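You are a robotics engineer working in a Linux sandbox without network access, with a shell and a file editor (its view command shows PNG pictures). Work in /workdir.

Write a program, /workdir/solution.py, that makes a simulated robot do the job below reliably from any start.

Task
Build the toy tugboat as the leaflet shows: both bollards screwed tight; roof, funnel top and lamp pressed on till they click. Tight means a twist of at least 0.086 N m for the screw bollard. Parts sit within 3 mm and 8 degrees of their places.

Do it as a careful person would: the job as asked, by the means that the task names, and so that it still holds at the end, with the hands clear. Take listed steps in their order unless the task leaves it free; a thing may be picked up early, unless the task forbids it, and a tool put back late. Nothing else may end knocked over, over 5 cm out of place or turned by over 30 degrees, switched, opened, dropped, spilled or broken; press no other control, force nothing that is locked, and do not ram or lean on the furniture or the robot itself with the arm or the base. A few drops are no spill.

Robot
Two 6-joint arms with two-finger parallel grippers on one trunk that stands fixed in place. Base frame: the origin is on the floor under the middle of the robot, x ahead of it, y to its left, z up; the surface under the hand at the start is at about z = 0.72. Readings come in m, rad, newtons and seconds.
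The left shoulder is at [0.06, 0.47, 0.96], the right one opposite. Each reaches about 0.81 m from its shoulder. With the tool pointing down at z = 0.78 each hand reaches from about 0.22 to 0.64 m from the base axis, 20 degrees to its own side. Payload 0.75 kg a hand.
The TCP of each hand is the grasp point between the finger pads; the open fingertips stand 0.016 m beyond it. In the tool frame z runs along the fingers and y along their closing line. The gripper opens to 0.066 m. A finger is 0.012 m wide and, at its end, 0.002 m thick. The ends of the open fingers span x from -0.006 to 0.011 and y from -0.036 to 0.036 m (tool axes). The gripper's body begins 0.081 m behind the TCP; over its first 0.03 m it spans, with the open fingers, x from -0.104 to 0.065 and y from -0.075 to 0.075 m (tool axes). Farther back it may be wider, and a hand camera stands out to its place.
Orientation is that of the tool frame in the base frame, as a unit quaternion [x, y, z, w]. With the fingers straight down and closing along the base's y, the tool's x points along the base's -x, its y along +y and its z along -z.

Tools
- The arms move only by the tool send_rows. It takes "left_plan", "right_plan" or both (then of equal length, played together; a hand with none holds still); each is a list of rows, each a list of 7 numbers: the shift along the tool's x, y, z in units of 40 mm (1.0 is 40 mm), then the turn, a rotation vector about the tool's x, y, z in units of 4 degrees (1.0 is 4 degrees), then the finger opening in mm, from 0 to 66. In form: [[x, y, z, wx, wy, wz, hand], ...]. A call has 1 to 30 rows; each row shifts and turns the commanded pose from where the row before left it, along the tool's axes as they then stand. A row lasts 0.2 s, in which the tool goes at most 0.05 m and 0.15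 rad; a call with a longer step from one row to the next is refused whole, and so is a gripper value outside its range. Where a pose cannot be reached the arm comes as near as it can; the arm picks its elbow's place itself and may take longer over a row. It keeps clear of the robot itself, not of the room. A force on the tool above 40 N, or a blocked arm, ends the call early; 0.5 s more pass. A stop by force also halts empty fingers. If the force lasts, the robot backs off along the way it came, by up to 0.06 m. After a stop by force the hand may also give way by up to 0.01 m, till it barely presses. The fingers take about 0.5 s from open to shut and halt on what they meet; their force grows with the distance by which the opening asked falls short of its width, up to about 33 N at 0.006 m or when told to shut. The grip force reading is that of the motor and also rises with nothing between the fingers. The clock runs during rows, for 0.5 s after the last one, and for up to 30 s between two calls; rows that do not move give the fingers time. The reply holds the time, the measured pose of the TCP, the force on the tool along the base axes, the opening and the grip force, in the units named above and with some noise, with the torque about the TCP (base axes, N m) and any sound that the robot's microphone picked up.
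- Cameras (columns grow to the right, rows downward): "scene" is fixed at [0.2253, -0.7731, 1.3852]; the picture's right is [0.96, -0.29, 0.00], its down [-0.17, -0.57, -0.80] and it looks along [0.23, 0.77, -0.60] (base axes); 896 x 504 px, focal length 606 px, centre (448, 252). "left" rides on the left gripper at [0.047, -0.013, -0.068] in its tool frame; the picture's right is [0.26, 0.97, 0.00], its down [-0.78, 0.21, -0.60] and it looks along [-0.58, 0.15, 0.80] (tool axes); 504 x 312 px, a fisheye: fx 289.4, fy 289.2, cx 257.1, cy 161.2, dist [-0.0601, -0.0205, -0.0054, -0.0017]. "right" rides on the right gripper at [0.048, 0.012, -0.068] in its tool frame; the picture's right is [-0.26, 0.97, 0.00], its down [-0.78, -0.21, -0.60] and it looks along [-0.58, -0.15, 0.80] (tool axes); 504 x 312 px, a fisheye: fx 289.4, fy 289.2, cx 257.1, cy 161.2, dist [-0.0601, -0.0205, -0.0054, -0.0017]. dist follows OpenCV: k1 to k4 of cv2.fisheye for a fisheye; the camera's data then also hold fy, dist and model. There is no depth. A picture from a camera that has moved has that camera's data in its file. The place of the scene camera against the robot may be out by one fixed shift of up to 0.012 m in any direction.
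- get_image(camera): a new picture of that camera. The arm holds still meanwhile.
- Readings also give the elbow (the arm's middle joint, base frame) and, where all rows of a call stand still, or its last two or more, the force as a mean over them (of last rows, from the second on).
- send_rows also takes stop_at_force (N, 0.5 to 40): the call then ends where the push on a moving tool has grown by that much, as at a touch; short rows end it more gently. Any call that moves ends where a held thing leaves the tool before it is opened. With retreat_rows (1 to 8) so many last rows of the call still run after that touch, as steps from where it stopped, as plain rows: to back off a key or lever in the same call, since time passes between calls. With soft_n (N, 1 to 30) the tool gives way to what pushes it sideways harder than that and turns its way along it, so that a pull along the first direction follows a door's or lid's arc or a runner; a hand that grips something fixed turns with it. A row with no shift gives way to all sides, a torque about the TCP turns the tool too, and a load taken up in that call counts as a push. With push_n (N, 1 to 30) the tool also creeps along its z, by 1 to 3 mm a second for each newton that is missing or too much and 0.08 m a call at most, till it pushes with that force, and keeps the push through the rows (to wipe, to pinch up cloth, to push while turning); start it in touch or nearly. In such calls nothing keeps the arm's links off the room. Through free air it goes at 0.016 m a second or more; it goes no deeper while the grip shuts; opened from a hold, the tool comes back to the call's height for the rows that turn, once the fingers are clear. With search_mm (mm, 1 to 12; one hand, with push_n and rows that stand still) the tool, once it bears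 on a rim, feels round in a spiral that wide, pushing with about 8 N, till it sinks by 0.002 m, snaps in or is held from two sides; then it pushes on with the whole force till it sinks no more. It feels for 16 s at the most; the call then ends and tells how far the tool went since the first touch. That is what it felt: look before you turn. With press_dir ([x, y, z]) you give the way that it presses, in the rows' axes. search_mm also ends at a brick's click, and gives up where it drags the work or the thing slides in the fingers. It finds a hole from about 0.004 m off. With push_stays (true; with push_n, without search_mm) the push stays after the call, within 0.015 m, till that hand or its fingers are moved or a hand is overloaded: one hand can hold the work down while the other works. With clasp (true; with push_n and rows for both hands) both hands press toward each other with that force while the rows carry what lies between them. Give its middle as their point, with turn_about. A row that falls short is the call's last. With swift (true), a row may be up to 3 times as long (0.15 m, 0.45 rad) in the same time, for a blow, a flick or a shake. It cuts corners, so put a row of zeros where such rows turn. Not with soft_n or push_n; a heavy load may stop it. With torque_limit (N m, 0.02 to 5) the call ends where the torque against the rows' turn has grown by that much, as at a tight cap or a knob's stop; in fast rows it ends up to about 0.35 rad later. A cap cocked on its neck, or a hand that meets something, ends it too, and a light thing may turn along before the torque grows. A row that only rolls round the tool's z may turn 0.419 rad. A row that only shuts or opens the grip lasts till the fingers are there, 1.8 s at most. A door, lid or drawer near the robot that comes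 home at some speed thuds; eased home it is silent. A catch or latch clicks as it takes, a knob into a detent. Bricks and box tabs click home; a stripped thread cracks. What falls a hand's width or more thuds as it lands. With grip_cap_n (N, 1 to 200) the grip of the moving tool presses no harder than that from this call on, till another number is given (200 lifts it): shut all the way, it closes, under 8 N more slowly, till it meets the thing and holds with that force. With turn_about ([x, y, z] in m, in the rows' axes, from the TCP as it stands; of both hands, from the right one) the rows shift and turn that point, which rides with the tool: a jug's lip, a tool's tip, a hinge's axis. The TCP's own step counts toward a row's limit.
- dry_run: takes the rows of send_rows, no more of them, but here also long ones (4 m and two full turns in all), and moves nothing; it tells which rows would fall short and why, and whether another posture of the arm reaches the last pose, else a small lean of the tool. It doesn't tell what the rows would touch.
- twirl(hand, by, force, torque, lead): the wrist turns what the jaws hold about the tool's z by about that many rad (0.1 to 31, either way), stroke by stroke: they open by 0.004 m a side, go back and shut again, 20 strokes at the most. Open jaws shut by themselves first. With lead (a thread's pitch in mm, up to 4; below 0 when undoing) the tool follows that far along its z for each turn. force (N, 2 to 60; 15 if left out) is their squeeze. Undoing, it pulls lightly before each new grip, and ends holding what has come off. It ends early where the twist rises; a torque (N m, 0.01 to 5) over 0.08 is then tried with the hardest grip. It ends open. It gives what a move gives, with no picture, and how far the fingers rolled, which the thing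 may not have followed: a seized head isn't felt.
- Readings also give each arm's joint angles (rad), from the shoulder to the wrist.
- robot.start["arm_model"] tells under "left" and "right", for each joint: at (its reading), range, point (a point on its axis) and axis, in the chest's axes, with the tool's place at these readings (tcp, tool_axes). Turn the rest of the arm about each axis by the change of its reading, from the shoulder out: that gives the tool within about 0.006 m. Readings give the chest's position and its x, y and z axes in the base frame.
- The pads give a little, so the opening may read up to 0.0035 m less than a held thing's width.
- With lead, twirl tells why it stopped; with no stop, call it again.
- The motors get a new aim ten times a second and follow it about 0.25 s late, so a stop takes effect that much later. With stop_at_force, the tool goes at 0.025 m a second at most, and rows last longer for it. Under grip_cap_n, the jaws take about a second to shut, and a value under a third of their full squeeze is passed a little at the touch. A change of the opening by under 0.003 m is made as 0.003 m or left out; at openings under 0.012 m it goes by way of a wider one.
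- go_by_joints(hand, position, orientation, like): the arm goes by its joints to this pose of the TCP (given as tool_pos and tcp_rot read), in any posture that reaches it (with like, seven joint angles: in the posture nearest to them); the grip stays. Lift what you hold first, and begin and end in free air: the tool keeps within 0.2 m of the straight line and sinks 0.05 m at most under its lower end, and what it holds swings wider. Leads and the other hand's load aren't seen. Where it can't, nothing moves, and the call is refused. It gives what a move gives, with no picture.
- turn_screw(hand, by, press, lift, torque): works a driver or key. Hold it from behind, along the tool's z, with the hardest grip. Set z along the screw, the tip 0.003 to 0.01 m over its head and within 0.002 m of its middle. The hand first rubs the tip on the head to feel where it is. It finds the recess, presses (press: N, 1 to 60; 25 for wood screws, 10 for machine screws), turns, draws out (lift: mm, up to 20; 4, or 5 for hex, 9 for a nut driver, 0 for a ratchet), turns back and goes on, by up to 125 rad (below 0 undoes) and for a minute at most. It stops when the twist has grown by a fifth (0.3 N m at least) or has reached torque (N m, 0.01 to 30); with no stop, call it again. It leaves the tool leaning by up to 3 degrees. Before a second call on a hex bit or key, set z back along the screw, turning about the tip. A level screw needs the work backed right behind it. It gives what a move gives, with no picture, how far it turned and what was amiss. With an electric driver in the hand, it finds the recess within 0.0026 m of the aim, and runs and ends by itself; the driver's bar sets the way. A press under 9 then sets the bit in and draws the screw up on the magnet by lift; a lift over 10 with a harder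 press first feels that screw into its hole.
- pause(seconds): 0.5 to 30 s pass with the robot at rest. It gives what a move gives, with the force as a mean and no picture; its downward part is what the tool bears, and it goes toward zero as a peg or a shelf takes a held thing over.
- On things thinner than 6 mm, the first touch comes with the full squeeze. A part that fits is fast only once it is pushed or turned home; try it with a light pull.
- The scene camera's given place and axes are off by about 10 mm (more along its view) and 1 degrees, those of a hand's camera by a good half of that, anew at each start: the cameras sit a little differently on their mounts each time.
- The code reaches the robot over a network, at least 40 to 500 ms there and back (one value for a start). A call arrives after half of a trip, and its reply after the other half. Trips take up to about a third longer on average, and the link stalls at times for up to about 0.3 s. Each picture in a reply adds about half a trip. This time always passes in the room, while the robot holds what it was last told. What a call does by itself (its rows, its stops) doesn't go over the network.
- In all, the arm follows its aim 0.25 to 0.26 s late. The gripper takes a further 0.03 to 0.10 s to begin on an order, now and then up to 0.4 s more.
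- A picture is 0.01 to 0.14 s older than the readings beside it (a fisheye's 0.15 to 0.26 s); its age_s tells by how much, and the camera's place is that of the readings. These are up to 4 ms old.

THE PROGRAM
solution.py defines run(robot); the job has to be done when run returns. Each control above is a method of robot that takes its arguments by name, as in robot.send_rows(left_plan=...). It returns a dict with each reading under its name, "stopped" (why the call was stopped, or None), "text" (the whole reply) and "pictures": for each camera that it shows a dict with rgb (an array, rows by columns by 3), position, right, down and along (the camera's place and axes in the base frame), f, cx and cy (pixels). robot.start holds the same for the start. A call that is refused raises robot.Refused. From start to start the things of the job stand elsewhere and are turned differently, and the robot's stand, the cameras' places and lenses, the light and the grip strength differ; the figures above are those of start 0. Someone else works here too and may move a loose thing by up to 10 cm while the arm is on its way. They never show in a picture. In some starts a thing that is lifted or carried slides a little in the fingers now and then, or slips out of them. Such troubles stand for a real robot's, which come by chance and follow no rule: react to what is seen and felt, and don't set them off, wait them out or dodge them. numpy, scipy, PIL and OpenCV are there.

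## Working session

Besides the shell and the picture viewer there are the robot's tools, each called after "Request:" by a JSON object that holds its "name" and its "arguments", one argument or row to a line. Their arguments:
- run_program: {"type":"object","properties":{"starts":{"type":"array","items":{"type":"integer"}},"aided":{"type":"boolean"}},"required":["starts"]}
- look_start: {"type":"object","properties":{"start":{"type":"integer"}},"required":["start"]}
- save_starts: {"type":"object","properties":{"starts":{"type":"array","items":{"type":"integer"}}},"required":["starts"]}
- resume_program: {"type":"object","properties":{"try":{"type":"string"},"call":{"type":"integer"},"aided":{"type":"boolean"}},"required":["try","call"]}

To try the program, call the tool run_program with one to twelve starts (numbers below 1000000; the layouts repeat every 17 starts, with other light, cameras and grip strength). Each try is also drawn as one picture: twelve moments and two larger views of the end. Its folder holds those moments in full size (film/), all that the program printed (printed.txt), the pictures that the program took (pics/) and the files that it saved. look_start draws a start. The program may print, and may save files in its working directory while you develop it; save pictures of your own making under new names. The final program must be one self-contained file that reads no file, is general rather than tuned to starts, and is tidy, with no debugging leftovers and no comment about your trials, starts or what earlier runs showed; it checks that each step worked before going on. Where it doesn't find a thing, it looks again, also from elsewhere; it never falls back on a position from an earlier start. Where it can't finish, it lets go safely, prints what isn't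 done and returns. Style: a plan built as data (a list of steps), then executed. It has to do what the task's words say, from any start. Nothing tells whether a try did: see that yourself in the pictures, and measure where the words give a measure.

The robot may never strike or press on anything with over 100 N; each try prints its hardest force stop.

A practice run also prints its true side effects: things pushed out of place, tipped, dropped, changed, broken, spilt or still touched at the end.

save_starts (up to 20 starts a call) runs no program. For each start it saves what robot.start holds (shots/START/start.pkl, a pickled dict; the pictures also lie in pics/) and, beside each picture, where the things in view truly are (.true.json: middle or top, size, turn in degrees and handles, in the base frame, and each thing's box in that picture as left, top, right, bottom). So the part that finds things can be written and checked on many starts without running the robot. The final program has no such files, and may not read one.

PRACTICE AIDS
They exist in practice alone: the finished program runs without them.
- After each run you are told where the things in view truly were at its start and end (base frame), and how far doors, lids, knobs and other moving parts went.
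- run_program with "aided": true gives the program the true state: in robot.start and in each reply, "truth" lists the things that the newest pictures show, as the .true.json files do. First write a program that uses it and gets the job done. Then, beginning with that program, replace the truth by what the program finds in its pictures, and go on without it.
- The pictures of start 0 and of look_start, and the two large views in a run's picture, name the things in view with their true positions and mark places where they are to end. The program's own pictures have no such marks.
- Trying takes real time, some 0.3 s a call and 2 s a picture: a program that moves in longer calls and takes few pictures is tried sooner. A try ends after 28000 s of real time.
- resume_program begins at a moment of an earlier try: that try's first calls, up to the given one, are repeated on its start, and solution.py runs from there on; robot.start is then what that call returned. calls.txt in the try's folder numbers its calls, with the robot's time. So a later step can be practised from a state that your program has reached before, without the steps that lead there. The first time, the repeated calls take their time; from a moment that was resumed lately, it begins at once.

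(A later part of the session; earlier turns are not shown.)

```bash
cd /workdir; cat src/work.py
```

```text
from steps import *
# ---------------------------------------------------------------- picking and placing

STANDING = np.array([2 * MM, 0.4 * MM, 0.2 * MM, 0.012, 0.006, 0.012])
STEADY = np.array([0.3 * MM, 0.3 * MM, 0.4 * MM, 0.012, 0.008, 0.012])
SLIPPING = np.array([1 * MM, 0.3 * MM, 3 * MM, 0.012, 0.06, 0.012])
SLIPS = ((0, 0, 0), (0, 4, 0), (0, -4, 0), (3, 0, 0), (-3, 0, 0), (0, 0, 0.15), (0, 0, -0.15))
SEATED = np.array([1.5 * MM] * 3 + [0.03, 0.03, 0.05])
ON_STUD = np.array([0.7 * MM, 0.7 * MM, 4 * MM, 0.01, 0.01, 0.01])
RUBBING, STIFF, TIGHT = 0.08, 0.13, 0.18
THREAD, SCREW_GRIP, SCREW_GAP = 1.25 * MM / (2 * np.pi), 20, 5 * MM
PRESSES = (8, 13, 18, 24, 30, 37, 45, 53)
OFFERS = level([(0, 0), (0, 0), (1.4, 0), (-1.4, 0), (0, 1.2), (0, -1.2), (0, 0), (2.6, 0), (-2.6, 0), (1.4, 1.4), (-1.4, -1.4)], 0) * MM
CENTRE, HOVER = np.zeros((1, 3)), 22 * MM


class Hand:
    """The arm at work, the part that it holds, and the pose that it is steering for."""

    def __init__(self, bench):
        self.bench, self.arm, self.part = bench, None, None
        self.hold, self.width, self.share = np.eye(4), 0.0, 0.0
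        self.goal, self.marks, self.owed = np.eye(4), CENTRE, 0.0

    @property
    def load(self):
        return carry(self.hold, self.part.shape.skin(5 * MM)) if self.part else NOTHING

    @property
    def points(self):
        return np.concatenate([hand_points(self.arm, self.width if self.part else self.arm.grip), self.load])

    @property
    def aside(self):
        return self.arm.offset(self.goal, self.marks)[0]

    @property
    def height(self):
        return self.arm.offset(self.goal, self.marks)[1]

    @property
    def emptied(self):
        return self.part is not None and self.arm.opening < self.width - 4 * MM

    def find_in_hand(self, shot, spread, starts):
        """The best fit of the held part from some starts, each a shift across the fingers, a shift down and a pitch."""
        tool, part = self.arm.pose, self.part
        pad = frame(carry(tool, PAD), tool_turn(np.arctan2(-tool[0, 1], tool[1, 1]), 0))
        company, found = around(self.bench.parts, part), []
        for across, down, pitch in starts:
            start = pad @ frame((across * MM, 0, down * MM), rot_y(pitch)) @ inverse(pad) @ tool @ self.hold
            for part.pose in swivelled([shot], part, start):
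                share = fit([shot], company, [part], spread, (8, 5, 3, 2) if len(starts) > 1 else (3, 2), pad, True)[0]
                moved = step_of(inverse(pad) @ part.pose @ inverse(tool @ self.hold) @ pad)
                found.append((share - 0.01 * np.linalg.norm(moved / (MM, MM, MM, 0.05, 0.05, 0.05)), inverse(tool) @ part.pose))
                found[-1] += (moved,)  #DEV
        note('    in hand', len(starts), *max(found, key=lambda trial: trial[0])[::2])  #DEV
        return max(found, key=lambda trial: trial[0])[:2]

    def look(self, *doubtful, **options):
        """Take a picture; a part in the hand is found anew in it, and counts as having slid only if that plainly shows."""
        arm, part = self.arm, self.part
        if not part:
            return self.bench.look(arm, *doubtful, **options)
        if self.emptied:
            raise Setback(f"the {part.kind.name} has slipped out")
        part.pose = arm.pose @ self.hold
        shot = self.bench.look(arm, part, *doubtful, **options)
        if not self.share:
            self.share, self.hold = self.find_in_hand(shot, STANDING, [(across, 0, 0) for across in (0, -2.5, 2.5)])
        else:
            share, hold = self.find_in_hand(shot, STEADY, [(0, 0, 0)])
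            if share < 0.7:
                better, slid = self.find_in_hand(shot, SLIPPING, SLIPS)
                before, after = (shot.picture.project(carry(inverse(arm.mount) @ each, part.shape.vertices)) for each in (hold, slid))
                note('    slid?', better - share, np.linalg.norm(after - before, axis=1).mean())  #DEV
                plain = share < max(self.share - 0.12, 0.4) and np.linalg.norm(after - before, axis=1).mean() > 4
                if better > share + (0.05 if plain else 0.22):
                    hold = slid
            self.hold = hold
        part.pose = arm.pose @ self.hold
        note('  look', shot.quality, 'trim', step_of(inverse(arm.pose) @ arm.trim @ arm.pose), 'host', shot.moved, shot)  #DEV
        return shot

    def confirm(self, part, spread=NEARBY * (0.5, 0.5, 1, 1, 1, 0.3)):
        """See that a part is where it is thought to be, and correct its place."""
        before = part.pose  #DEV
        shot = self.look(part)
        worth, count = merit([shot], self.bench.parts, part, spread, (12, 8, 5, 3, 2))
        note('  look', shot.quality, 'trim', step_of(inverse(self.arm.pose) @ self.arm.trim @ self.arm.pose), 'part', (worth, count), step_of(inverse(before) @ part.pose), shot.moved, shot)  #DEV
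        if worth < LIKELY and count > 25:
            self.bench.lose(part)
            raise Setback(f"the {part.kind.name} is not where it was")

    def face(self, part, *eyes):
        """Bring a camera before a part, from another side than some eyes; tells whether one can get there."""
        ground = self.bench.ground()
        for arm in (self.arm, *self.bench.arms):
            joints = arm and viewpoint(arm, ground, part.middle, max(0.16, 1.5 * part.shape.radius), eyes, 0.85)
            if joints is not None:
                self.arm, arm.grip = arm, WIDE_OPEN
                self.bench.travel(arm, joints, ground)
                return True
        return False

    def sits(self, part, place, short, above=0.0):
        """Find a part that is in its place, `short` of it or where it was left; tells whether it sits, or is up to `above` higher."""
        bench, left, shots = self.bench, part.pose, [self.look(part)]
        for slack in (1.0, 1.4):
            seat, trials = place(), []
            for part.pose in (*swivelled(shots, part, seat), lifted(seat, short), left):
                trials.append((merit(shots, bench.parts, part, SEATED)[0], part.pose))
            worth, part.pose = max(trials, key=lambda trial: trial[0])
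            aside, height, turn = part.misfit(seat)
            note('  sits?', np.array([t[0] for t in trials]) * 100, aside / MM, height / MM, np.degrees(turn), shots[-1].moved, shots[-1])  #DEV
            if worth * slack > 0.8 and max(aside, height - above, -height) < 1.8 * MM * slack and turn < 0.07 * slack:
                return True
            if slack == 1 and self.face(part, shots[0].camera[:3, 3]):
                shots.append(self.look(part))
        if worth < LIKELY:
            bench.lose(part)
        return False

    def clearance(self, goal, ground, least):
        """How far above a pose the hand and its load are clear of everything, as far as the arm reaches."""
        heights = np.arange(least, 0.12, 0.005)
        poses = np.array([lifted(goal, height) for height in heights])
        count = max(int(np.cumprod(self.arm.reaches(poses)).sum()), 1)
        return heights[ground.room(poses[:count], self.points).argmax()]

    def vantage(self, goal, ground, height):
        """A pose above the goal, drawn back so that the camera sees where the fingers are going."""
        above, tilt = lifted(goal, height), np.pi - lean(goal)
        backward = unit(-goal[:3, 2] * (1, 1, 0)) * min(height * np.tan(max(tilt - 0.25, 0)), 0.04) * (goal[2, 0] < 0)
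        for share in (1, 0.5):
            poses = np.array([shifted(above, backward * share * k) for k in (0, 0.5, 1)])
            room = ground.room(poses, self.points)
            if self.arm.reaches(poses).all() and room.min() == room[0]:
                return poses[-1]
        return above

    def opening_for(self, pose, width, ground):
        """The opening that leaves the fingers about as much room on their outer sides as toward a part between them."""
        openings = np.minimum(width + 2 * np.array([2.5, 4, 6, 8]) * MM, WIDE_OPEN)
        rooms = [ground.room(pose[None], paired(FINGER_POINTS, opening))[0] for opening in openings]
        return openings[np.minimum((openings - width) / 2, np.array([0, 1, 2, 3, 5, 8, 8])[rooms] * MM).argmax()]

    def approach(self, goal, least):
        """Go to where the camera sees a goal from above; gives the height over the goal."""
        ground = self.bench.ground(self.part)
        height = self.clearance(goal, ground, least)
        joints = self.arm.joints_at(self.vantage(goal, ground, height))
        if not np.isfinite(joints).all():
            raise Setback(f"the {self.arm.side} arm is too short")
        self.bench.travel(self.arm, joints, ground, self.load)
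        return height

    def come_down(self, goal, marks, start, end):
        """Go over the goal at one height and straight down to another."""
        self.goal, self.marks, self.owed = goal, marks, 0.0
        self.arm.follow(self.arm.lines(lifted(goal, start), lifted(goal, end)), settle=3 if self.part else 1)

    def steer(self, drop=0.0, circle=0.0, calm=False):
        """Steer for the goal, and keep count of how far the arm has fallen short on its way down: that is how hard it pushes."""
        before = self.height
        if calm:
            self.arm.sink(self.marks.mean(0), drop)
        else:
            self.arm.steer(self.goal, self.marks, drop, circle)
        sunk = max(before - self.height, 0)
        self.owed = max(drop - sunk + self.owed * (sunk < max(0.6 * drop, 1.5 * MM)), 0)
        note('    steer', drop / MM, circle / MM, (carry(self.arm.pose, self.marks) - carry(self.goal, self.marks)).mean(0) / MM, self.aside / MM, 'owed', self.owed / MM, 'F', self.arm.force)  #DEV

    def centre(self, within, times=3):
        for _ in range(times):
            if self.aside > within:
                self.steer()

    def lower(self, height, give=5 * MM, stride=10 * MM, guided=-1.0, calm=False):
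        """Go down till the marks are at a height over their places, or till the arm is held up by `give`.

        Below the height `guided` the seat leads the part, and the goal gives way to it."""
        before = self.height
        for _ in range(40):
            gap, sunk, before = self.height - height, before - self.height, self.height
            if gap < 0.7 * MM or self.owed > give + (sunk > 2 * MM) * (stride - give - 1.5 * MM):
                break
            self.steer(np.clip(gap - self.owed, 1.5 * MM, stride - self.owed), calm=calm)
            if self.height < guided:
                self.goal = shifted(self.goal, (carry(self.arm.pose, self.marks) - carry(self.goal, self.marks)).mean(0) * (0.3, 0.3, 0))

    def rise(self, least=25 * MM):
        """Go straight up till all is clear, and back to where the place just left shows."""
        arm, start, ground = self.arm, self.arm.pose, self.bench.ground(self.part)
        height = self.clearance(start, ground, least)
        try:
            path = arm.lines(lifted(start, height), self.vantage(start, ground, height), pace=0.7)
        except Setback:
            path = arm.path_to(arm.joints, raised(arm, arm.joints, start[2, 3] + height), 0.5)
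        arm.follow(path, free=False, settle=0 if self.part else 2)

    def close_on(self, move):
        """Bring the fingers down beside a part and shut them on it; by a lying pennant they go right down to its flag."""
        arm, part = move.arm, move.part
        self.arm, arm.grip = arm, self.opening_for(part.pose @ move.tool, move.width, self.bench.ground(part))
        height = self.approach(part.pose @ move.tool, PICK_RISE)
        self.confirm(part)
        goal = part.pose @ move.tool
        arm.shunned.append(goal)
        self.come_down(goal, PAD + np.outer((-0.5, 0.5), (0, move.width, 0)), height, min(part.top - carry(goal, PAD)[2] + 8 * MM, height - 10 * MM))
        self.centre(max((arm.grip - move.width) / 4, 1.5 * MM))
        self.lower(-MM if part.kind is PENNANT and not part.upright else MM)
        self.centre(1.5 * MM, 1)
        if self.height > 3 * MM:
            raise Setback(f"the fingers did not get down beside the {part.kind.name}")
        arm.set_grip(0, grip_cap_n=200)
        note('  gripped', arm.opening / MM, move.width / MM, self.aside / MM, self.height / MM)  #DEV
        if not -5 * MM < arm.opening - move.width < 2 * MM:
            raise Setback(f"the fingers did not close on the {part.kind.name}")

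    def take(self, move):
        """Grip a part, see how it sits in the fingers, and lift it."""
        self.close_on(move)
        miss = step_of(frame(-PAD) @ inverse(self.arm.pose) @ self.goal @ frame(PAD)) * (1, 0, 1, 0, 1, 0)
        self.part, self.width, self.share = move.part, self.arm.opening + MM, 0.0
        self.hold = frame(PAD) @ nudge(miss) @ frame(-PAD) @ inverse(move.tool)
        self.look(spread=DRIFT / 2)
        self.rise(PICK_RISE)
        self.arm.shunned.pop()

    def turn_back(self, part, seat):
        """Turn a part that has swivelled in its seat toward its proper heading, without lifting it."""
        move, share = plan_turn(self.bench, part, seat)
        self.close_on(move)
        arm, angle, axis = self.arm, wrap(heading(seat) - heading(part.pose)) * share, part.pose[:3, 3]
        note('  turn back', np.degrees(angle), share, move.toll)  #DEV
        self.goal, part.pose = spun(arm.pose, angle, axis), spun(part.pose, angle, axis)
        arm.follow(arm.lines(spun(arm.pose, angle / 2, axis), self.goal), free=False, settle=2)
        arm.ease_off()
        arm.set_grip(self.opening_for(arm.pose, move.width, self.bench.ground(part)))
        self.rise()
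        arm.shunned.pop()

    @property
    def grips(self):
        return Grips(self.part.kind, [(inverse(self.hold), self.width, 0)])

    def bring(self, place, depth, marks, host=None):
        """Hold the part just over its place; gives a function that takes aim anew from a fresh picture."""
        station = Station([self.arm], self.grips, place(), depth + HOVER, RELEASE_GAP).among(self.bench.ground(self.part))
        if not np.isfinite(station.least.min()):
            self.arm.shunned.extend(station.tools)
            raise Setback(f"the {self.part.kind.name} cannot be placed as it is held")
        twin = station.best_twin(0, 0)

        def take_aim(spread=DRIFT / 2):
            self.look(spread=spread, host=host)
            self.goal, self.marks = place() @ twin @ inverse(self.hold), carry(self.hold @ inverse(twin), marks)

        height = self.approach(place() @ twin @ inverse(self.hold), depth + HOVER)
        take_aim(DRIFT)
        self.come_down(self.goal, self.marks, height, depth + 9 * MM)
        take_aim()
        return take_aim

    def insert(self, step, take_aim):
        """Lower the part into its seat, feeling round for the way in wherever it is held up; tells whether it went in."""
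        if step.wobbly:
            self.centre(0.5 * MM, 5)
            self.lower(step.rests, 4 * MM, 6 * MM, calm=True)
        else:
            self.centre(1.2 * MM)
            self.lower(step.depth + 3 * MM)
            self.centre(1.0 * MM, 1)
        for count in range(3 if step.wobbly else 7):
            if count:
                if count % 3 == 0:
                    take_aim()
                self.steer(max(4.5 * MM - self.owed, MM * (self.owed < 7 * MM)), min(2 + count, 7) * MM)
            self.lower(step.rests - 3 * MM, 3 * MM, 5 * MM, step.depth - 3 * MM)
            if self.height < step.rests + (min(2.5 * MM, (step.depth - step.rests) / 2) if count else 0.7 * MM):
                return self.aside < 6 * MM
        return False

    def press(self):
        """Push the part down ever harder, till it clicks."""
        arm, clicks, start = self.arm, self.arm.link.clicks, self.arm.pose
        for force in PRESSES:
            arm.push(start, self.marks.mean(0), force)
            note('  press', force, self.height / MM, self.aside / MM, arm.force, str({k: v for k, v in arm.link.reply.items() if not k.startswith(('left', 'right', 'chest', 'pictures', 'text', 'truth', 'clock', 'stopped'))}))  #DEV
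            if arm.link.clicks > clicks or self.height < -6 * MM:
                break

    def put(self, step, place, host):
        """Put the held part in its place and, if that is asked, press it on; tells whether all went well.

        A part that is held up on its way in is lifted, and offered again a little to one side."""
        arm, clicks, take_aim = self.arm, self.arm.link.clicks, self.bring(place, step.depth, step.marks, host)
        offers, presses = OFFERS if step.wobbly else OFFERS[:4], 0
        for count, offer in enumerate(offers):
            if count:
                arm.ease_off()
                self.come_down(self.goal, self.marks, step.depth + 8 * MM, step.depth + 8 * MM)
                take_aim()
                self.goal = shifted(self.goal, rot_z(heading(self.goal)) @ offer)
            went_in = self.insert(step, take_aim)
            if step.fasten == "press":
                if arm.link.clicks == clicks and self.height < step.rests + 3.2 * MM and self.aside < 4 * MM:
                    self.press()
                    presses += 1
                went_in = arm.link.clicks > clicks
            note('  put', went_in, self.height / MM, self.aside / MM)  #DEV
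            if went_in or presses > 1 or step.fasten != "press" and self.height < step.depth - 4 * MM and self.aside < 4 * MM:
                return went_in
        arm.shunned.append(self.goal)
        raise Setback(f"the {self.part.kind.name} did not go in")

    def let_go(self):
        arm, part = self.arm, self.part
        arm.ease_off()
        part.pose, self.part = arm.pose @ self.hold, None
        arm.set_grip(self.opening_for(arm.pose, self.width, self.bench.ground(part)))
        note('  opened', arm.opening / MM, arm.grip / MM, (arm.pose @ self.hold - part.pose)[:3, 3] / MM)  #DEV
        self.rise()

    def set_down(self, pose):
        part = self.part
        self.bring(lambda: pose, 0.0, CENTRE)
        self.lower(-3 * MM, 2.5 * MM, 5 * MM)
        if self.height > 4.5 * MM:
            raise Setback(f"something is in the way of the {part.kind.name}")
        self.let_go()
        resting = self.goal @ self.hold
        part.pose = shifted(resting, (part.middle - carry(resting, part.shape.middle)) * (1, 1, 0))
        self.confirm(part)

    def put_away(self):
        """Put the held part on a free spot of the board, upright if the grip allows it."""
        part, here = self.part, self.arm.pose[:3, 3]
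        for rests in (part.kind.rests[:1], part.kind.rests[1:]):
            spot = best_spot(self.bench, self.bench.ground(part), self.grips, [self.arm], rests,
                             lambda spot: spot.least.min() + 10 * np.linalg.norm(spot.pose[:3, 3] - here))
            if spot is not None:
                return self.set_down(spot.pose)
        self.goal, self.marks, self.owed = lifted(self.arm.pose, -0.3), PAD[None], 0.0
        self.lower(0.0, 3 * MM, 8 * MM)
        self.let_go()
        self.bench.lose(part)

    def recover(self):
        """After a setback: get clear of the work, with an empty hand."""
        arm = self.arm
        if arm is None:
            return
        arm.ease_off()
        if self.emptied:
            self.bench.lose(self.part, carry(arm.pose, PAD))
            self.part = None
        if not self.part and arm.grip == 0:
            arm.set_grip(arm.opening + 6 * MM)
        if self.bench.ground(self.part).room(arm.pose[None], self.points)[0] < AMPLE:
            self.rise()
        if self.part:
            self.put_away()

    def push(self, part, stroke):
        """Move a part along the board with a fingertip, without bearing down on it, and find it again."""
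        arm, before, count = stroke.arm, part.middle, int(np.linalg.norm(stroke.shift) / (8 * MM)) + 1
        self.arm, arm.grip = arm, stroke.opening
        height = self.approach(stroke.tool, PICK_RISE)
        self.confirm(part)
        arm.shunned.append(stroke.tool)
        self.come_down(shifted(stroke.tool, part.middle - before), stroke.tip[None], height, stroke.depth + 8 * MM)
        self.centre(1.2 * MM)
        self.lower(0.0)
        if self.height > 3 * MM:
            raise Setback(f"the finger did not get down to the {part.kind.name}")
        for ahead in [stroke.shift / count] * count + [0]:
            self.goal = shifted(self.goal, ahead)
            self.steer(min(self.height, 5 * MM - self.owed))
        note('  pushed', self.height / MM, self.aside / MM, arm.force)  #DEV
        self.bench.lose(part, part.middle + stroke.shift)
        self.rise(PICK_RISE)
        self.bench.seek()
        if all(np.linalg.norm(other.middle - part.middle) > 5 * MM for other in self.bench.loose(part.kind)):
            arm.shunned.pop()

    def screw(self, part, seat):
        """Turn a bollard down its stud stroke by stroke till the twist rises, and then on till it reads TIGHT."""
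        pinch = part.kind.pinches[0]
        opening = pinch.width + 2 * SCREW_GAP
        arm, swing = plan_swing(self.bench.arms, self.bench.ground(part), carry(seat, pinch.point), opening)
        self.arm, arm.grip = arm, opening
        arm.shunned.append(swing[0])
        height = self.approach(swing[0], PICK_RISE)
        self.confirm(part, ON_STUD)
        to_go, stiff, squeeze = max(part.pose[2, 3] - seat[2, 3], 0) / THREAD, False, SCREW_GRIP
        note('  screw', arm.side, len(swing), np.degrees(np.arccos(-swing[0][2, 2])), step_of(inverse(seat) @ part.pose), 'to go', to_go)  #DEV
        swing[:, :2, 3] += part.pose[:2, 3] - seat[:2, 3]
        self.come_down(swing[0], PAD[None], height, to_go * THREAD + 15 * MM)
        self.centre(1.5 * MM)
        for _ in range(int((to_go + 5 * np.pi) / (len(swing) - 1) / SWING_STEP) + 10):
            poses = lifted(swing[:4] if stiff else swing, max(to_go - 1, 0) * THREAD)
            self.goal, self.owed = poses[0], 0.0
            self.lower(2 * MM)
            self.centre(2 * MM, 2)
            arm.set_grip(0, grip_cap_n=squeeze)
            if abs(arm.opening - pinch.width) > 2.5 * MM or self.height > 4.5 * MM:
                raise Setback("the fingers did not close on the bollard")
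            poses = lifted(poses, min(self.height, 0))
            stopped = arm.turn(poses[1:], **{} if stiff else {"torque_limit": STIFF})
            at = np.linalg.norm(poses[:, :3, :3] - arm.pose[:3, :3], axis=(1, 2)).argmin()
            to_go, twist = to_go - at * SWING_STEP, arm.twist
            note('    stroke', at, 'to go', to_go, stopped, arm.twist, np.array(arm.offset(poses[at], self.marks)) / MM, arm.opening / MM, arm.force, 'TEST' * bool(stiff), str(arm.link.reply.get('heard')))  #DEV
            arm.ease_off()
            arm.set_grip(opening)
            arm.get_in_step()
            part.pose = lifted(seat, max(to_go, 0) * THREAD)
            if stiff and twist > TIGHT:
                arm.shunned.pop()
                return self.rise()
            if stiff and twist > STIFF:
                squeeze = min(squeeze + 3, SCREW_GRIP + 9)
            stiff = stopped or twist > (RUBBING if stiff and to_go < 0 else STIFF)
            arm.follow(arm.joints_at(poses[list(range(at, -1, -1)) + [0]]), free=False)
        raise Setback("the bollard did not come tight")
```

```bash
cd /workdir; cat src/bench.py src/plan.py
```

```text
from scene import *
# ---------------------------------------------------------------- what stands on the table

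ROUGH = np.array([30 * MM, 30 * MM, 10 * MM, 0.04, 0.04, 0.3])
NEARBY = FLAT * (0.2, 0.2, 1, 1, 1, 0.3)
DRIFT = np.array([1.2 * MM] * 3 + [0.006] * 3)
OVERVIEWS = ((0.29, -5, 66), (0.33, 5, 30), (0.33, 5, 10), (0.38, 14, 66))
SURVEY = ((-0.1, 0.05), (0.07, 0.07), (0.04, 0.25), (-0.15, 0.25))
BOARD_IN_HULL = frame((-0.018, -0.06, 0))
UNKNOWN = Part(Kind("unknown", Shape().box((0, 800), (-600, 600), (0, 90), "table")), frame((0.1, 0, BOARD_TOP)))
PLAIN, SURE, FAIR, LIKELY = 1.0, 0.9, 0.78, 0.68
NOTHING = np.zeros((0, 3))


def overlap(one, other):
    """Whether the middle of either part lies within the other."""
    inside = [carry(inverse(a.pose), b.middle) for a, b in ((one, other), (other, one))]
    return any(((point > part.shape.low - 2 * MM) & (point < part.shape.high + 2 * MM)).all()
               for point, part in zip(inside, (one, other)) if part.shape.radius < 0.1)


def play(part):
    """How far a part may stand from where it is thought to be."""
    turn = 0.35 * MM / part.shape.radius
    if part.kind in (HULL, BOARD):
        return np.array([0.15 * MM] * 3 + [turn / 2] * 3)
    return np.array([0.5 * MM, 0.5 * MM, 0.3 * MM, turn, turn, turn]) * (1 if part.fitted else (1, 1, 0.7, 0.3, 0.3, 1))


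def suspects(layers, shots, known, kind, rest, count, usual):
    """Places where parts of this kind may lie in this way, flat as usual or leaning on something, each with its merit."""
    on_end, found = abs(kind.rests[rest][2, 2]) > 0.9, []
    turns = (0, np.pi) if kind.repeats == 1 or not on_end else (0, QUARTER) if kind.repeats == 2 else (0,)
    for score, pose in layers.guesses(kind, rest, count + 6):
        if score < 0.1 or len(found) > count and sum(worth > SURE for worth, _ in found) >= count:
            break
        parts = [Part(kind, spun(pose, turn, carry(pose, kind.shape.middle))) for turn in turns]
        trials = [(merit(nearest(shots, part.middle, 5), known, part, NEARBY)[0], part) for part in parts]
        worth, part = max(trials, key=lambda trial: trial[0])
        if 0.3 < worth < 1.05 and not usual:
            leaning = Part(kind, part.pose)
            better = merit(nearest(shots, part.middle, 5), known, leaning, LEANING, (12, 8, 6, 5, 3, 2))[0] - 0.15
            worth, part = (better, leaning) if better > worth else (worth, part)
        found.append((worth, part))
    return found


def leaners(layers, shots, known, kind):
    """Places where a part of this kind may lie propped on something, each with its merit."""
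    found, big = [], kind is DECK_PLATE
    for score, pose in sorted(propped(shots, known, layers, kind), key=lambda flock: -flock[0])[:4]:
        for turn in (0, np.pi)[:(score > 10) * (1 + big)]:
            part = Part(kind, pose @ frame(rot=rot_z(turn)))
            worth, count = merit(shots, known, part, LEANING * np.repeat([1 + 2 * big, 1], 3), (26, 20) * big + (14, 10, 6, 3, 2))
            found.append((worth - 0.15 - 0.2 * (count < 70), part))
    return found


class Bench:
    """All that is known of the things on the table, and the moves that serve to look at them."""

    def __init__(self, link):
        self.arms, self.parts, self.missing = link.arms, [], list(KIT)
        self.hull, self.board, self.leads, self.ghosts = None, None, [], []

    def loose(self, kind):
        return [part for part in self.parts if part.kind is kind and not part.fitted]

    def leaflet_foot(self, along):
        """How far ahead the leaflet may begin at some places along the table: behind the hull, and behind any part that lies there."""
        x, y = self.hull.pose[:2, 3] + (0.14, 0.05) if self.hull else (0.6, 0)
        foot = np.where(np.abs(along - y) < 0.3, x, 1.0)
        for part in self.parts:
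            if not part.fitted and part.middle[0] > x - 0.025:
                foot = np.maximum(foot, (part.middle[0] + part.shape.radius + 0.015) * (np.abs(along - part.middle[1]) < 0.08))
        return foot

    def ground(self, *without, wary=False, coming=()):
        """The free space; a wary one also keeps above anything that has not been found."""
        return Ground([part for part in self.parts if part not in without] + [UNKNOWN] * wary + list(coming), self.leaflet_foot)

    def travel(self, arm, joints, ground, load=NOTHING):
        """Take an arm, with the points of its load, to some joint angles; the other one makes way first."""
        other = self.arms[arm is self.arms[0]]
        if np.abs(other.joints - other.rest).max() > 0.1:
            self.park(other)
        self.go(arm, joints, ground, load)

    def climb(self, arm):
        """Raise an empty hand over all that may stand on the table unseen."""
        short = BOARD_TOP + UNKNOWN.shape.high[2] + 0.015 - carry(arm.pose, hand_points(arm, arm.opening))[:, 2].min()
        if short > 0.01:
            self.go(arm, raised(arm, arm.joints, arm.pose[2, 3] + short), self.ground())

    def park(self, arm):
        if self.missing:
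            self.climb(arm)
        self.go(arm, arm.rest, self.ground(wary=bool(self.missing)))

    def go(self, arm, joints, ground, load=NOTHING):
        """Take an arm to some joint angles; fingers that are to open wider do so only at the end."""
        arm.trim, grip = np.eye(4), arm.grip
        points = np.concatenate([hand_points(arm, arm.opening if len(load) else min(grip, arm.opening)), load])
        if np.abs(joints - arm.joints).max() > 2e-3:
            path = low_route(arm, ground, joints, points) if len(load) else None
            if path is None:
                stops = route(arm, ground, joints, points)
                path = np.concatenate([arm.path_to(a, b) for a, b in zip(stops, stops[1:])])
            else: note('  low route', len(path), np.array([arm.pose_at(q)[2, 3] - BOARD_TOP for q in path[::2]]) / MM)  #DEV
            arm.get_in_step()
            arm.grip = grip if grip < arm.opening + 3 * MM else arm.opening
            arm.follow(path, settle=2)
        arm.set_grip(grip)

    def look(self, arm, *doubtful, spread=DRIFT, host=None):
        """Take a picture, and correct the arm's reading by the parts in it that are not in doubt.

        The places of the boat and of the `host` are corrected too, and a loose part that is plainly not there counts as lost."""
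        shot, poses = Shot(arm, arm.photograph()), {part: part.pose for part in self.parts}
        boat = [part for part in self.parts if part.fitted and part is not self.board]
        plays = {part: play(part) for part in self.parts if part not in doubtful}
        shares, motion = register(shot, self.parts, plays, boat, spread, (8, 4, 2))
        shot.shares = {part: share for part, (share, count) in shares.items() if count >= 40}
        shot.moved = step_of(inverse(motion @ poses[host]) @ host.pose) if host else None  #DEV
        for part, pose in poses.items():
            part.pose = part.pose if part is host else motion @ pose if part in boat else pose
        shot.moved = shot.moved, 'boat', step_of(inverse(self.board.pose @ inverse(BOARD_IN_HULL)) @ self.hull.pose)[[0, 1, 5]] / (MM, MM, np.pi / 180)  #DEV
        arm.trim = shot.camera @ inverse(arm.mount) @ inverse(arm.pose) @ arm.trim
        shot.quality = np.median(list(shot.shares.values()) or [0])  #DEV
        if np.median(list(shot.shares.values()) or [0]) > 0.45:
            for part, share in shot.shares.items():
                if share < 0.2 and not part.fitted and agreement([shot], around(self.parts, part), part) < 0.12:
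                    note('  audit', part.kind.name, share, shot)  #DEV
                    self.lose(part)
        return shot

    def visit(self, arm, target, distances):
        """Bring the camera before a spot from several sides in turn."""
        ground, eyes = self.ground(wary=True), []
        self.climb(arm)
        for distance in distances:
            for further in (0.0, 0.04, 0.08, 0.13):
                joints = viewpoint(arm, ground, target, distance + further, eyes)
                if joints is not None:
                    arm.grip = WIDE_OPEN
                    self.travel(arm, joints, ground)
                    eyes.append((arm.pose @ arm.mount)[:3, 3])
                    yield
                    break

    def overview(self, arm, aside=0.0):
        shots = []
        for x, tilt, opening in OVERVIEWS:
            pose = frame((x, (aside - 0.03) * arm.mirror, 1.04), tool_turn(0, np.radians(tilt)))
            if not shots or np.abs(arm.joints_at(pose) - arm.joints).max() > 0.05:
                self.travel(arm, arm.joints_at(pose), self.ground(wary=True))
            arm.set_grip(opening * MM)
            shots.append(Shot(arm, arm.photograph()))
        return shots

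    def find_big(self, kind, shots, layers):
        """Find the hull or the deck in pictures that do not yet agree with each other."""
        pose, trials = layers.guesses(kind, 0, 1)[0][1], []
        for turn in (0, np.pi):
            parts = [Part(kind, spun(pose, turn, pose[:3, 3])) for _ in shots]
            scores = [np.prod(fit([shot], [part], [part], ROUGH, (20, 14, 10, 6, 3, 2))) for shot, part in zip(shots, parts)]
            trials.append((sum(scores), parts[np.argmax(scores)].pose))
        pose = max(trials, key=lambda trial: trial[0])[1]
        return Part(kind, frame((*pose[:2, 3], BOARD_TOP), rot_z(heading(pose))))

    def get_bearings(self, arm):
        """Calibrate an arm on the hull and the deck, from another place if they do not show well."""
        for aside in (0.0, -0.08, 0.06):
            arm.base, arm.zero = arm.shoulder.copy(), np.zeros(6)
            shots, parts = self.overview(arm, aside), self.parts
            if find_mount(arm, shots) < 0.5:
                continue
            if not parts:
                layers = Layers(shots, [], (0.1, -0.4), (0.75, 0.4), 4 * MM, BOARD_TOP)
                parts = [self.find_big(kind, shots, layers) for kind in (HULL, DECK_PLATE)]
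            for shot in shots:
                align(shot, parts)
            if np.median(calibrate(shots, parts, [] if self.parts else parts, (20, 14, 10, 7, 5, 3))) > 0.45:
                self.parts, self.hull, self.hull.fitted = parts, parts[0], True
                return shots
        raise Setback("the hull and the deck do not show")

    def survey(self):
        """Look the whole table over with both hands, calibrating them on the way, and find the parts."""
        self.parts, self.missing, self.hull, everything = [], list(KIT), None, []
        for arm in self.arms:
            shots = self.get_bearings(arm)
            for count, (ahead, aside) in enumerate(SURVEY):
                for _ in self.visit(arm, self.hull.pose[:3, 3] + (ahead, 0.015 - aside * arm.mirror, 0.01), (0.28, 0.22)):
                    shots.append(Shot(arm, arm.photograph()))
                    if count < 2:
                        align(shots[-1], self.parts)
                        calibrate(shots, self.parts, [], (10, 5))
            everything += shots
        calibrate(everything, self.parts, self.parts, (8, 5, 3))
        self.board = Part(BOARD, self.hull.pose @ BOARD_IN_HULL)
        self.board.fitted = True
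        self.parts.append(self.board)
        middle = self.hull.pose[:2, 3]
        for usual in (True, False):
            doubtful = self.search(everything, middle - (0.3, 0.42), middle + (0.2, 0.45), SURE, usual)
        self.quality = calibrate(everything, self.parts, self.parts, (5, 3, 2))
        self.check(doubtful)
        self.seek(everywhere=True)

    def search(self, shots, low, high, least, usual=False, fallen=False):
        """Find missing parts in pictures of a patch of the table; gives the doubtful finds.

        They lie as they usually do, or flat in any way; if they have `fallen`, they may also lie propped on something."""
        if not self.missing or not shots:
            return []
        layers, doubtful = Layers(shots, self.parts, low, high, 2 * MM), []
        found = [suspect for kind in dict.fromkeys(self.missing) for rest in range(len(kind.rests))
                 if kind is not DECK_PLATE and (not usual or rest == (kind is LAMP))
                 for suspect in suspects(layers, shots, self.parts, kind, rest, self.missing.count(kind), usual)]
        for kind in dict.fromkeys(self.missing if fallen else ()):
            if all(worth < PLAIN for worth, part in found if part.kind is kind):
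                found += leaners(layers, shots, self.parts, kind)
        found = [(worth, part) for worth, part in found if worth > PLAIN or not self.haunts(part)]
        for worth, part in sorted(found, key=lambda suspect: -suspect[0]):
            if worth > LIKELY - 0.15 and part.kind in self.missing and not any(overlap(part, other) for other in self.parts + doubtful):
                if worth > least:
                    part.merit = worth  #DEV
                    note('  found', part.kind.name, worth, part.middle / MM, np.degrees(lean(part.pose)))  #DEV
                    self.add(part)
                else:
                    note('  doubtful', part.kind.name, worth, part.middle / MM, np.degrees(lean(part.pose)))  #DEV
                    doubtful.append(part)
        return doubtful

    def search_round(self, spot, reach, distances, least):
        arms = self.arms[::1 if spot[1] < 0 else -1]
        for arm in arms:
            shots = [self.look(arm) for _ in self.visit(arm, spot, distances)]
            note('  seek', spot / MM, [kind.name for kind in self.missing], *shots)  #DEV
            if len(shots) > 1:
                return self.search(shots, spot[:2] - reach, spot[:2] + reach, least, fallen=True)
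        return []

    def check(self, doubtful):
        """Take a close look at the likeliest of some doubtful finds."""
        for part in doubtful[:3]:
            if part.kind in self.missing:
                self.search_round(part.middle, part.shape.radius + 0.04, (0.2, 0.18, 0.18), FAIR)

    def seek(self, everywhere=False):
        """Look for the missing parts where they were last seen, and then, if asked, all over the table."""
        spots = [self.hull.pose[:3, 3] + (x, y, 0.01) for y in (0.1, -0.08, 0.29, -0.27) for x in (-0.13, 0.07)] * everywhere
        while self.missing and (self.leads or spots):
            self.check(self.search_round((self.leads or spots).pop(0), 0.15, (0.28, 0.24, 0.22), SURE))
        self.leads = []
        for ghost in self.ghosts[::-1] * everywhere:
            if ghost.kind in self.missing:
                self.add(ghost)

    def haunts(self, part):
        """Whether a part lies where an earlier find could not be gripped, which may have been a picture on the leaflet."""
        return any(ghost.kind is part.kind and overlap(part, ghost) for ghost in self.ghosts)

    def add(self, part):
        self.missing.remove(part.kind)
        self.parts.append(part)

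    def lose(self, part, spot=None):
        """Forget where a part is, and note where to look for it first."""
< truncated lines 271-298 >
....inf)


class Grips:
    """Ways to hold a part: poses of the tool in the part's frame, each with a width and a toll."""

    def __init__(self, kind, given=None):
        given = given or [(tool, pinch.width, pinch.toll) for pinch in kind.pinches for tool in pinch.tools]
        self.kind, self.twins = kind, np.array(kind.twins)
        self.tools, self.widths, self.tolls = map(np.array, zip(*given))

    def possible(self, pose):
        """The pairs of a twin and a grip in which the hand comes from above and keeps clear of the part itself."""
        part = Part(self.kind, frame(rot=pose[:3, :3]))
        tools = part.pose @ self.twins[:, None] @ self.tools
        roll = np.abs(tools[..., 2, 1])
        twin, grip = np.nonzero((tools[..., 2, 2] < -0.2) & (roll < (0.36 if self.kind.repeats == ROUND else 0.75)))
        alone = Ground([part], floor=-1, corner=(-0.17, -0.17), size=(340, 340))
        toll = self.tolls[grip] + 25 * np.maximum(roll[twin, grip] - 0.13, 0)
        for width in np.unique(self.widths[grip]):
            some = self.widths[grip] == width
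            poses = tools[twin[some], grip[some]]
            gap, grazing = (2 * PICK_GAP, 30) if np.abs(poses[:, 2, 1]).min() > 0.25 else (PICK_GAP, np.inf)
            palm = np.concatenate([PALM_POINTS, PALM_POINTS * (1, -1, 1), paired(KNUCKLE_POINTS, width + 2 * gap)])
            toll[some] += PALM_TOLL[alone.room(poses, palm)] + np.where(alone.room(poses, paired(FINGER_POINTS, width + 2 * gap)), 0, grazing)
        keep = np.isfinite(toll)
        return twin[keep], grip[keep], toll[keep]


class Station:
    """A part's pose, with the least toll and the best twin for each arm and grip there."""

    def __init__(self, arms, grips, pose, rise=PICK_RISE, gap=PICK_GAP, possible=None):
        self.arms, self.grips, self.pose, self.gap = arms, grips, pose, gap
        self.twin, self.grip, toll = possible or grips.possible(pose)
        self.tools = pose @ grips.twins[self.twin] @ grips.tools[self.grip]
        self.tolls = np.array([toll + (strain(arm, self.tools) + strain(arm, lifted(self.tools, rise))) / 2 for arm in arms])

    def among(self, ground):
        """Add the toll for coming near other things."""
        for arm, tolls in zip(self.arms, self.tolls):
            for width in np.unique(self.grips.widths):
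                some, opening = np.isfinite(tolls) & (self.grips.widths[self.grip] == width), width + 2 * self.gap
                tolls[some] += FINGER_TOLL[ground.room(self.tools[some], paired(FINGER_POINTS, opening))]
                some &= np.isfinite(tolls)
                tolls[some] += PALM_TOLL[ground.room(self.tools[some], palm_points(arm, opening))]
        return self

    @property
    def least(self):
        least = np.full((len(self.arms), len(self.grips.tools)), np.inf)
        for row, tolls in zip(least, self.tolls):
            np.minimum.at(row, self.grip, tolls)
        return least

    def best_twin(self, arm, grip):
        return self.grips.twins[self.twin[np.where(self.grip == grip, self.tolls[arm], np.inf).argmin()]]


class Move:
    """One carry of a part: by which arm, in which grip, and to which spot on the board if not to its seat."""

    def __init__(self, part, start, end, relay=None, extra=0.0):
        tolls = start.least + end.least
        arm, grip = np.unravel_index(tolls.argmin(), tolls.shape)
        self.part, self.relay, self.toll = part, relay, tolls.min() + extra
        if np.isfinite(self.toll):
            self.arm, self.width = start.arms[arm], start.grips.widths[grip]
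            self.tool = start.best_twin(arm, grip) @ start.grips.tools[grip]


def free_spots(bench, ground, kind, rest):
    """Poses in which a part, lying as in `rest`, can be put down on the board with room around it."""
    on_end = abs(rest[2, 2]) > 0.9
    yaws = np.radians(np.arange(0, 360 / kind.repeats if on_end else 360, 30))
    rest = frame(rot=rest[:3, :3])
    rest = shifted(rest, -UP * carry(rest, kind.shape.vertices)[:, 2].min())
    places = [frame((x, y, 0), rot_z(yaw)) for x in np.arange(-0.28, 0.281, 0.035) for y in np.arange(-0.15, 0.151, 0.03) for yaw in yaws]
    places = np.array(places) @ rest
    corners = np.array(list(np.ndindex(2, 2, 2))) * (kind.shape.high - kind.shape.low) + kind.shape.low
    placed = corners @ places[:, :3, :3].transpose(0, 2, 1) + places[:, None, :3, 3]
    poses = bench.board.pose @ places[(np.abs(placed[..., :2]) < BOARD.shape.high[:2] - 8 * MM).all((1, 2))]
    return poses[ground.room(lifted(poses, 0.014), kind.shape.skin(7 * MM)) == AMPLE]


def best_spot(bench, ground, grips, arms, rests, toll_of, limit=np.inf):
    """The spot on the board for which `toll_of` its station is least."""
    stations = []
    for rest in rests:
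        possible = grips.possible(rest)
        stations += [Station(arms, grips, pose, possible=possible) for pose in free_spots(bench, ground, grips.kind, rest)]
    bounds, best = [toll_of(station) for station in stations], (limit, None)
    for index in np.argsort(bounds)[:60]:
        if bounds[index] < best[0] - 0.5:
            best = min(best, (toll_of(stations[index].among(ground)), stations[index]), key=lambda pair: pair[0])
    return best[1]


def pick_toll(bench, part, ground):
    return Station(bench.arms, Grips(part.kind), part.pose).among(ground).least.min()


def plan_move(bench, part, seat, rise, coming=()):
    """The best next move of a part toward its seat: straight there, or to a spot where it can be gripped anew.

    With parts that are `coming` before it, the move is to a spot that they leave within reach."""
    grips, ground, arms = Grips(part.kind), bench.ground(part), bench.arms
    later = bench.ground(part, coming=coming) if coming else ground
    start, end = Station(arms, grips, part.pose).among(ground), Station(arms, grips, seat, rise, RELEASE_GAP).among(later)
    move, first, last = Move(part, start, end, extra=np.inf if coming else 0.0), start.least, end.least
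    limit = move.toll - RELAY_TOLL
    if limit > first.min() + last.min() + 1:
        rests = [rest for rest in part.kind.rests if rest[2, 2] > 0.9 or abs(rest[2, 2]) < 0.1 and not part.upright]
        for onward in (lambda least: (least + last).min(), lambda least: 50 + np.minimum(least.min(1), 9).sum()):
            spot = best_spot(bench, later, grips, arms, rests, lambda spot: (spot.least + first).min() + onward(spot.least), limit)
            if spot is not None:
                return Move(part, start, spot, spot.pose, RELAY_TOLL + onward(spot.least))
    return move


def plan_turn(bench, part, seat):
    """A grip in which a part can be turned on the spot toward a seat's heading, and by what share of the way."""
    grips, ground = Grips(part.kind), bench.ground(part)
    start, angle, choices = Station(bench.arms, grips, part.pose).among(ground), wrap(heading(seat) - heading(part.pose)), []
    for share in (1, 0.6, 0.3):
        end = Station(bench.arms, grips, spun(part.pose, angle * share, part.pose[:3, 3])).among(ground)
        choices.append((Move(part, start, end, extra=10 / share + 4 * abs(angle) * share), share))
    move, share = min(choices, key=lambda choice: choice[0].toll)
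    if not np.isfinite(move.toll):
        raise Setback(f"the {part.kind.name} cannot be turned")
    return move, share


def push_ends(bench, part, coming):
    """The shifts along the board that take a part to where it is easier to grip, with their tolls, the best first."""
    ground, later, grips = bench.ground(part), bench.ground(part, coming=coming), Grips(part.kind)
    skin, ends = part.shape.skin(4 * MM), []
    poses = [spun(part.pose, turn, part.middle) for turn in ((0,) if part.kind.repeats == ROUND and part.upright else (-0.25, 0.25))]
    possible = [grips.possible(pose) for pose in poses]

    def toll_at(shift, ground):
        return max(Station(bench.arms, grips, shifted(pose, shift), possible=ways).among(ground).least.min()
                   for pose, ways in zip(poses, possible))

    def on_board(shift):
        return (np.abs(carry(inverse(bench.board.pose), part.middle + shift)) < BOARD.shape.high - 0.01)[:2].all()

    limit = toll_at(np.zeros(3), later) - 3
    for way in (rot_z(angle)[:, 0] for angle in np.radians(range(0, 360, 10))):
        before = np.inf
        for length in np.arange(0.02, 0.17, 0.015):
            room = ground.room(np.array([shifted(part.pose, way * gone + UP * 3 * MM) for gone in np.arange(0, length, 0.005)]), skin)
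            if room.min() < min(room[0], 3) or on_board(0) and not on_board(way * length):
                break
            toll = toll_at(way * length, later)
            if coming and toll > RELAY_TOLL:
                toll = min(toll, toll_at(way * length, ground) + RELAY_TOLL)
            if toll < limit:
                ends.append((max(toll, min(before, toll + 10)) + 40 * length, way * length))
            if max(toll, before) < 3:
                break
            before = toll
    return sorted(ends, key=lambda end: end[0])[:8]


def stirs(bench, part):
    """Short shifts that only serve to make a part lie otherwise, with tolls that favour open ground within easy reach."""
    shifts = np.array([rot_z(angle) @ (0.035, 0, 0) for angle in np.radians(range(0, 360, 30))])
    depths = bench.ground(part).depth(np.array([shifted(part.pose, shift) for shift in shifts]), part.shape.skin(4 * MM))
    beyond = np.min([np.abs(np.hypot(*(part.middle + shifts - arm.base[:3, 3]).T[:2]) - 0.48) for arm in bench.arms], 0)
    return sorted(zip(300 * depths + 100 * beyond, shifts), key=lambda end: end[0])


class Stroke:
    """The best way for a fingertip to push a part a little way along the board, or to draw it by its hollow.

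    The tip goes `depth` below the part's top. A finger that leans over the part would ride up on it."""

    def __init__(self, arms, ground, part, shift, depth, limit):
        self.shift, self.depth, self.toll, self.arm = shift, depth, limit, None
        self.ground, self.alone = ground, Ground([part], floor=-1, corner=part.middle[:2] - 0.17, size=(340, 340))
        way, middle = unit(shift), np.append(part.middle[:2], part.top - depth)
        rear = middle + way * (((carry(part.pose, part.shape.vertices) - middle) @ way).min() - 2.5 * MM)
        for arm, side in ((arm, side) for side in (0, -0.55, 0.55, -1, 1) for arm in arms):
            opening, turns = abs(side) * WIDE_OPEN, rot_z(arm.bearing(middle)) @ PUSH_TURNS
            ends = paired(FINGER_END, opening)
            ends = ends[ends[:, 1] * side >= 0]
            turns = turns[arm.reaches(frames(middle - turns @ ends.mean(0), turns))][:3000]
            rise, ahead = turns[:, 2] @ ends.T, way @ turns @ ends.T
            lowest = rise.min(1)
            rise -= lowest[:, None]
            below, level, above = (np.where(rise < depth + more * MM, ahead, -1) for more in (-1.5, 0, 1.5))
            overhang = 10 * np.maximum((above.max(1) - below.max(1)) / (3 * MM) - 0.3, 0) ** 2
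            self.weigh(arm, opening, turns, ends[level.argmax(1)], rear - np.outer(lowest, UP), overhang, 0.0)
            if part.upright and part.kind.hollow and depth < 4 * MM:
                tips = (rise < depth) @ ends / (rise < depth).sum(1, keepdims=True)
                spare = part.kind.hollow - 2 * MM - (np.linalg.norm(ends - tips[:, None], axis=2) * (rise < depth)).max(1)
                spots = middle + np.outer(spare / 2, way) - np.outer(lowest, UP)
                self.weigh(arm, opening, turns, tips, spots, np.where(spare > 0, overhang + 1, np.inf), depth + MM)

    def weigh(self, arm, opening, turns, tips, spots, extra, dip):
        """Try turns of the tool, each with a tip over a spot and the tool's origin at the height of that spot."""
        tools = frames(spots - (turns @ tips[..., None])[..., 0] * (1, 1, 0), turns)
        tolls, fingers = np.zeros(len(tools)), paired(FINGER_POINTS, opening)
        for poses in (tools, tools + frame(self.shift) - np.eye(4)):
            toll = np.maximum(strain(arm, poses), strain(arm, lifted(poses, PICK_RISE))) + extra + (opening > 0)
            for table, points in ((FINGER_TOLL, fingers), (PALM_TOLL, palm_points(arm, opening))):
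                some = np.maximum(toll, tolls) < self.toll
                toll[some] += table[self.ground.room(poses[some], points)]
            tolls = np.maximum(tolls, toll)
        some = np.flatnonzero(tolls < self.toll)
        some = some[self.alone.room(lifted(tools[some], dip), fingers) > 0]
        if len(some):
            best = some[tolls[some].argmin()]
            self.toll, self.arm, self.opening, self.tool, self.tip = tolls[best], arm, opening, tools[best], tips[best]
            self.extra = extra[best], dip  #DEV


def plan_push(bench, part, ends):
    """The first of the strokes that take a part to the best of some ends, or None."""
    ground, best = bench.ground(part), (np.inf, None)
    for first, depth, extra in STROKES:
        for end_toll, shift in ends:
            length, strokes = np.linalg.norm(shift), []
            stops = np.array([0, *np.linspace(min(first, length), length, int(max(length - first, 0) / STROKES[0][0] + 1.9))]) / length
            for start, stop in zip(stops, stops[1:]):
                there = Part(part.kind, shifted(part.pose, shift * start))
                strokes.append(Stroke(bench.arms, ground, there, shift * (stop - start), depth, best[0] - end_toll - extra - 0.5))
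                if strokes[-1].arm is None:
                    break
            else:
                best = end_toll + extra + max(stroke.toll for stroke in strokes), strokes[0]
    return best[1]


def plan_swing(arms, ground, centre, opening):
    """The longest clockwise swing of a hand round an upright line: the arm, and its poses at steps of SWING_STEP."""
    swings = []
    for arm, tilt in ((arm, tilt) for arm in arms for tilt in np.radians(range(-20, 56, 5))):
        yaws = arm.bearing(centre) + np.arange(np.pi, -np.pi, -SWING_STEP)
        poses = np.array([frame(centre, tool_turn(yaw, tilt)) @ frame(-PAD) for yaw in yaws])
        tolls = np.maximum(strain(arm, poses), strain(arm, lifted(poses, PICK_RISE)))
        free = np.flatnonzero(tolls < 6)
        free = free[(ground.room(poses[free], paired(FINGER_POINTS, opening)) > 3) & (ground.room(poses[free], palm_points(arm, opening)) > 4)]
        for good in (free[tolls[free] < limit] for limit in (1.5, 2.5, 4, 6)):
            for run in np.split(good, np.flatnonzero(np.diff(good) > 1) + 1):
                spare = max(len(run) - int(np.pi / SWING_STEP), 0) // 2
                run = run[spare:len(run) - spare]
                if len(run) > 6:
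                    swings.append((len(run) * (1 - 1.2 * abs(tilt)) - 3 * tolls[run].max(), arm, poses[run]))
    if not swings:
        raise Setback("no hand can swing round the bollard")
    return max(swings, key=lambda swing: swing[0])[1:]
```

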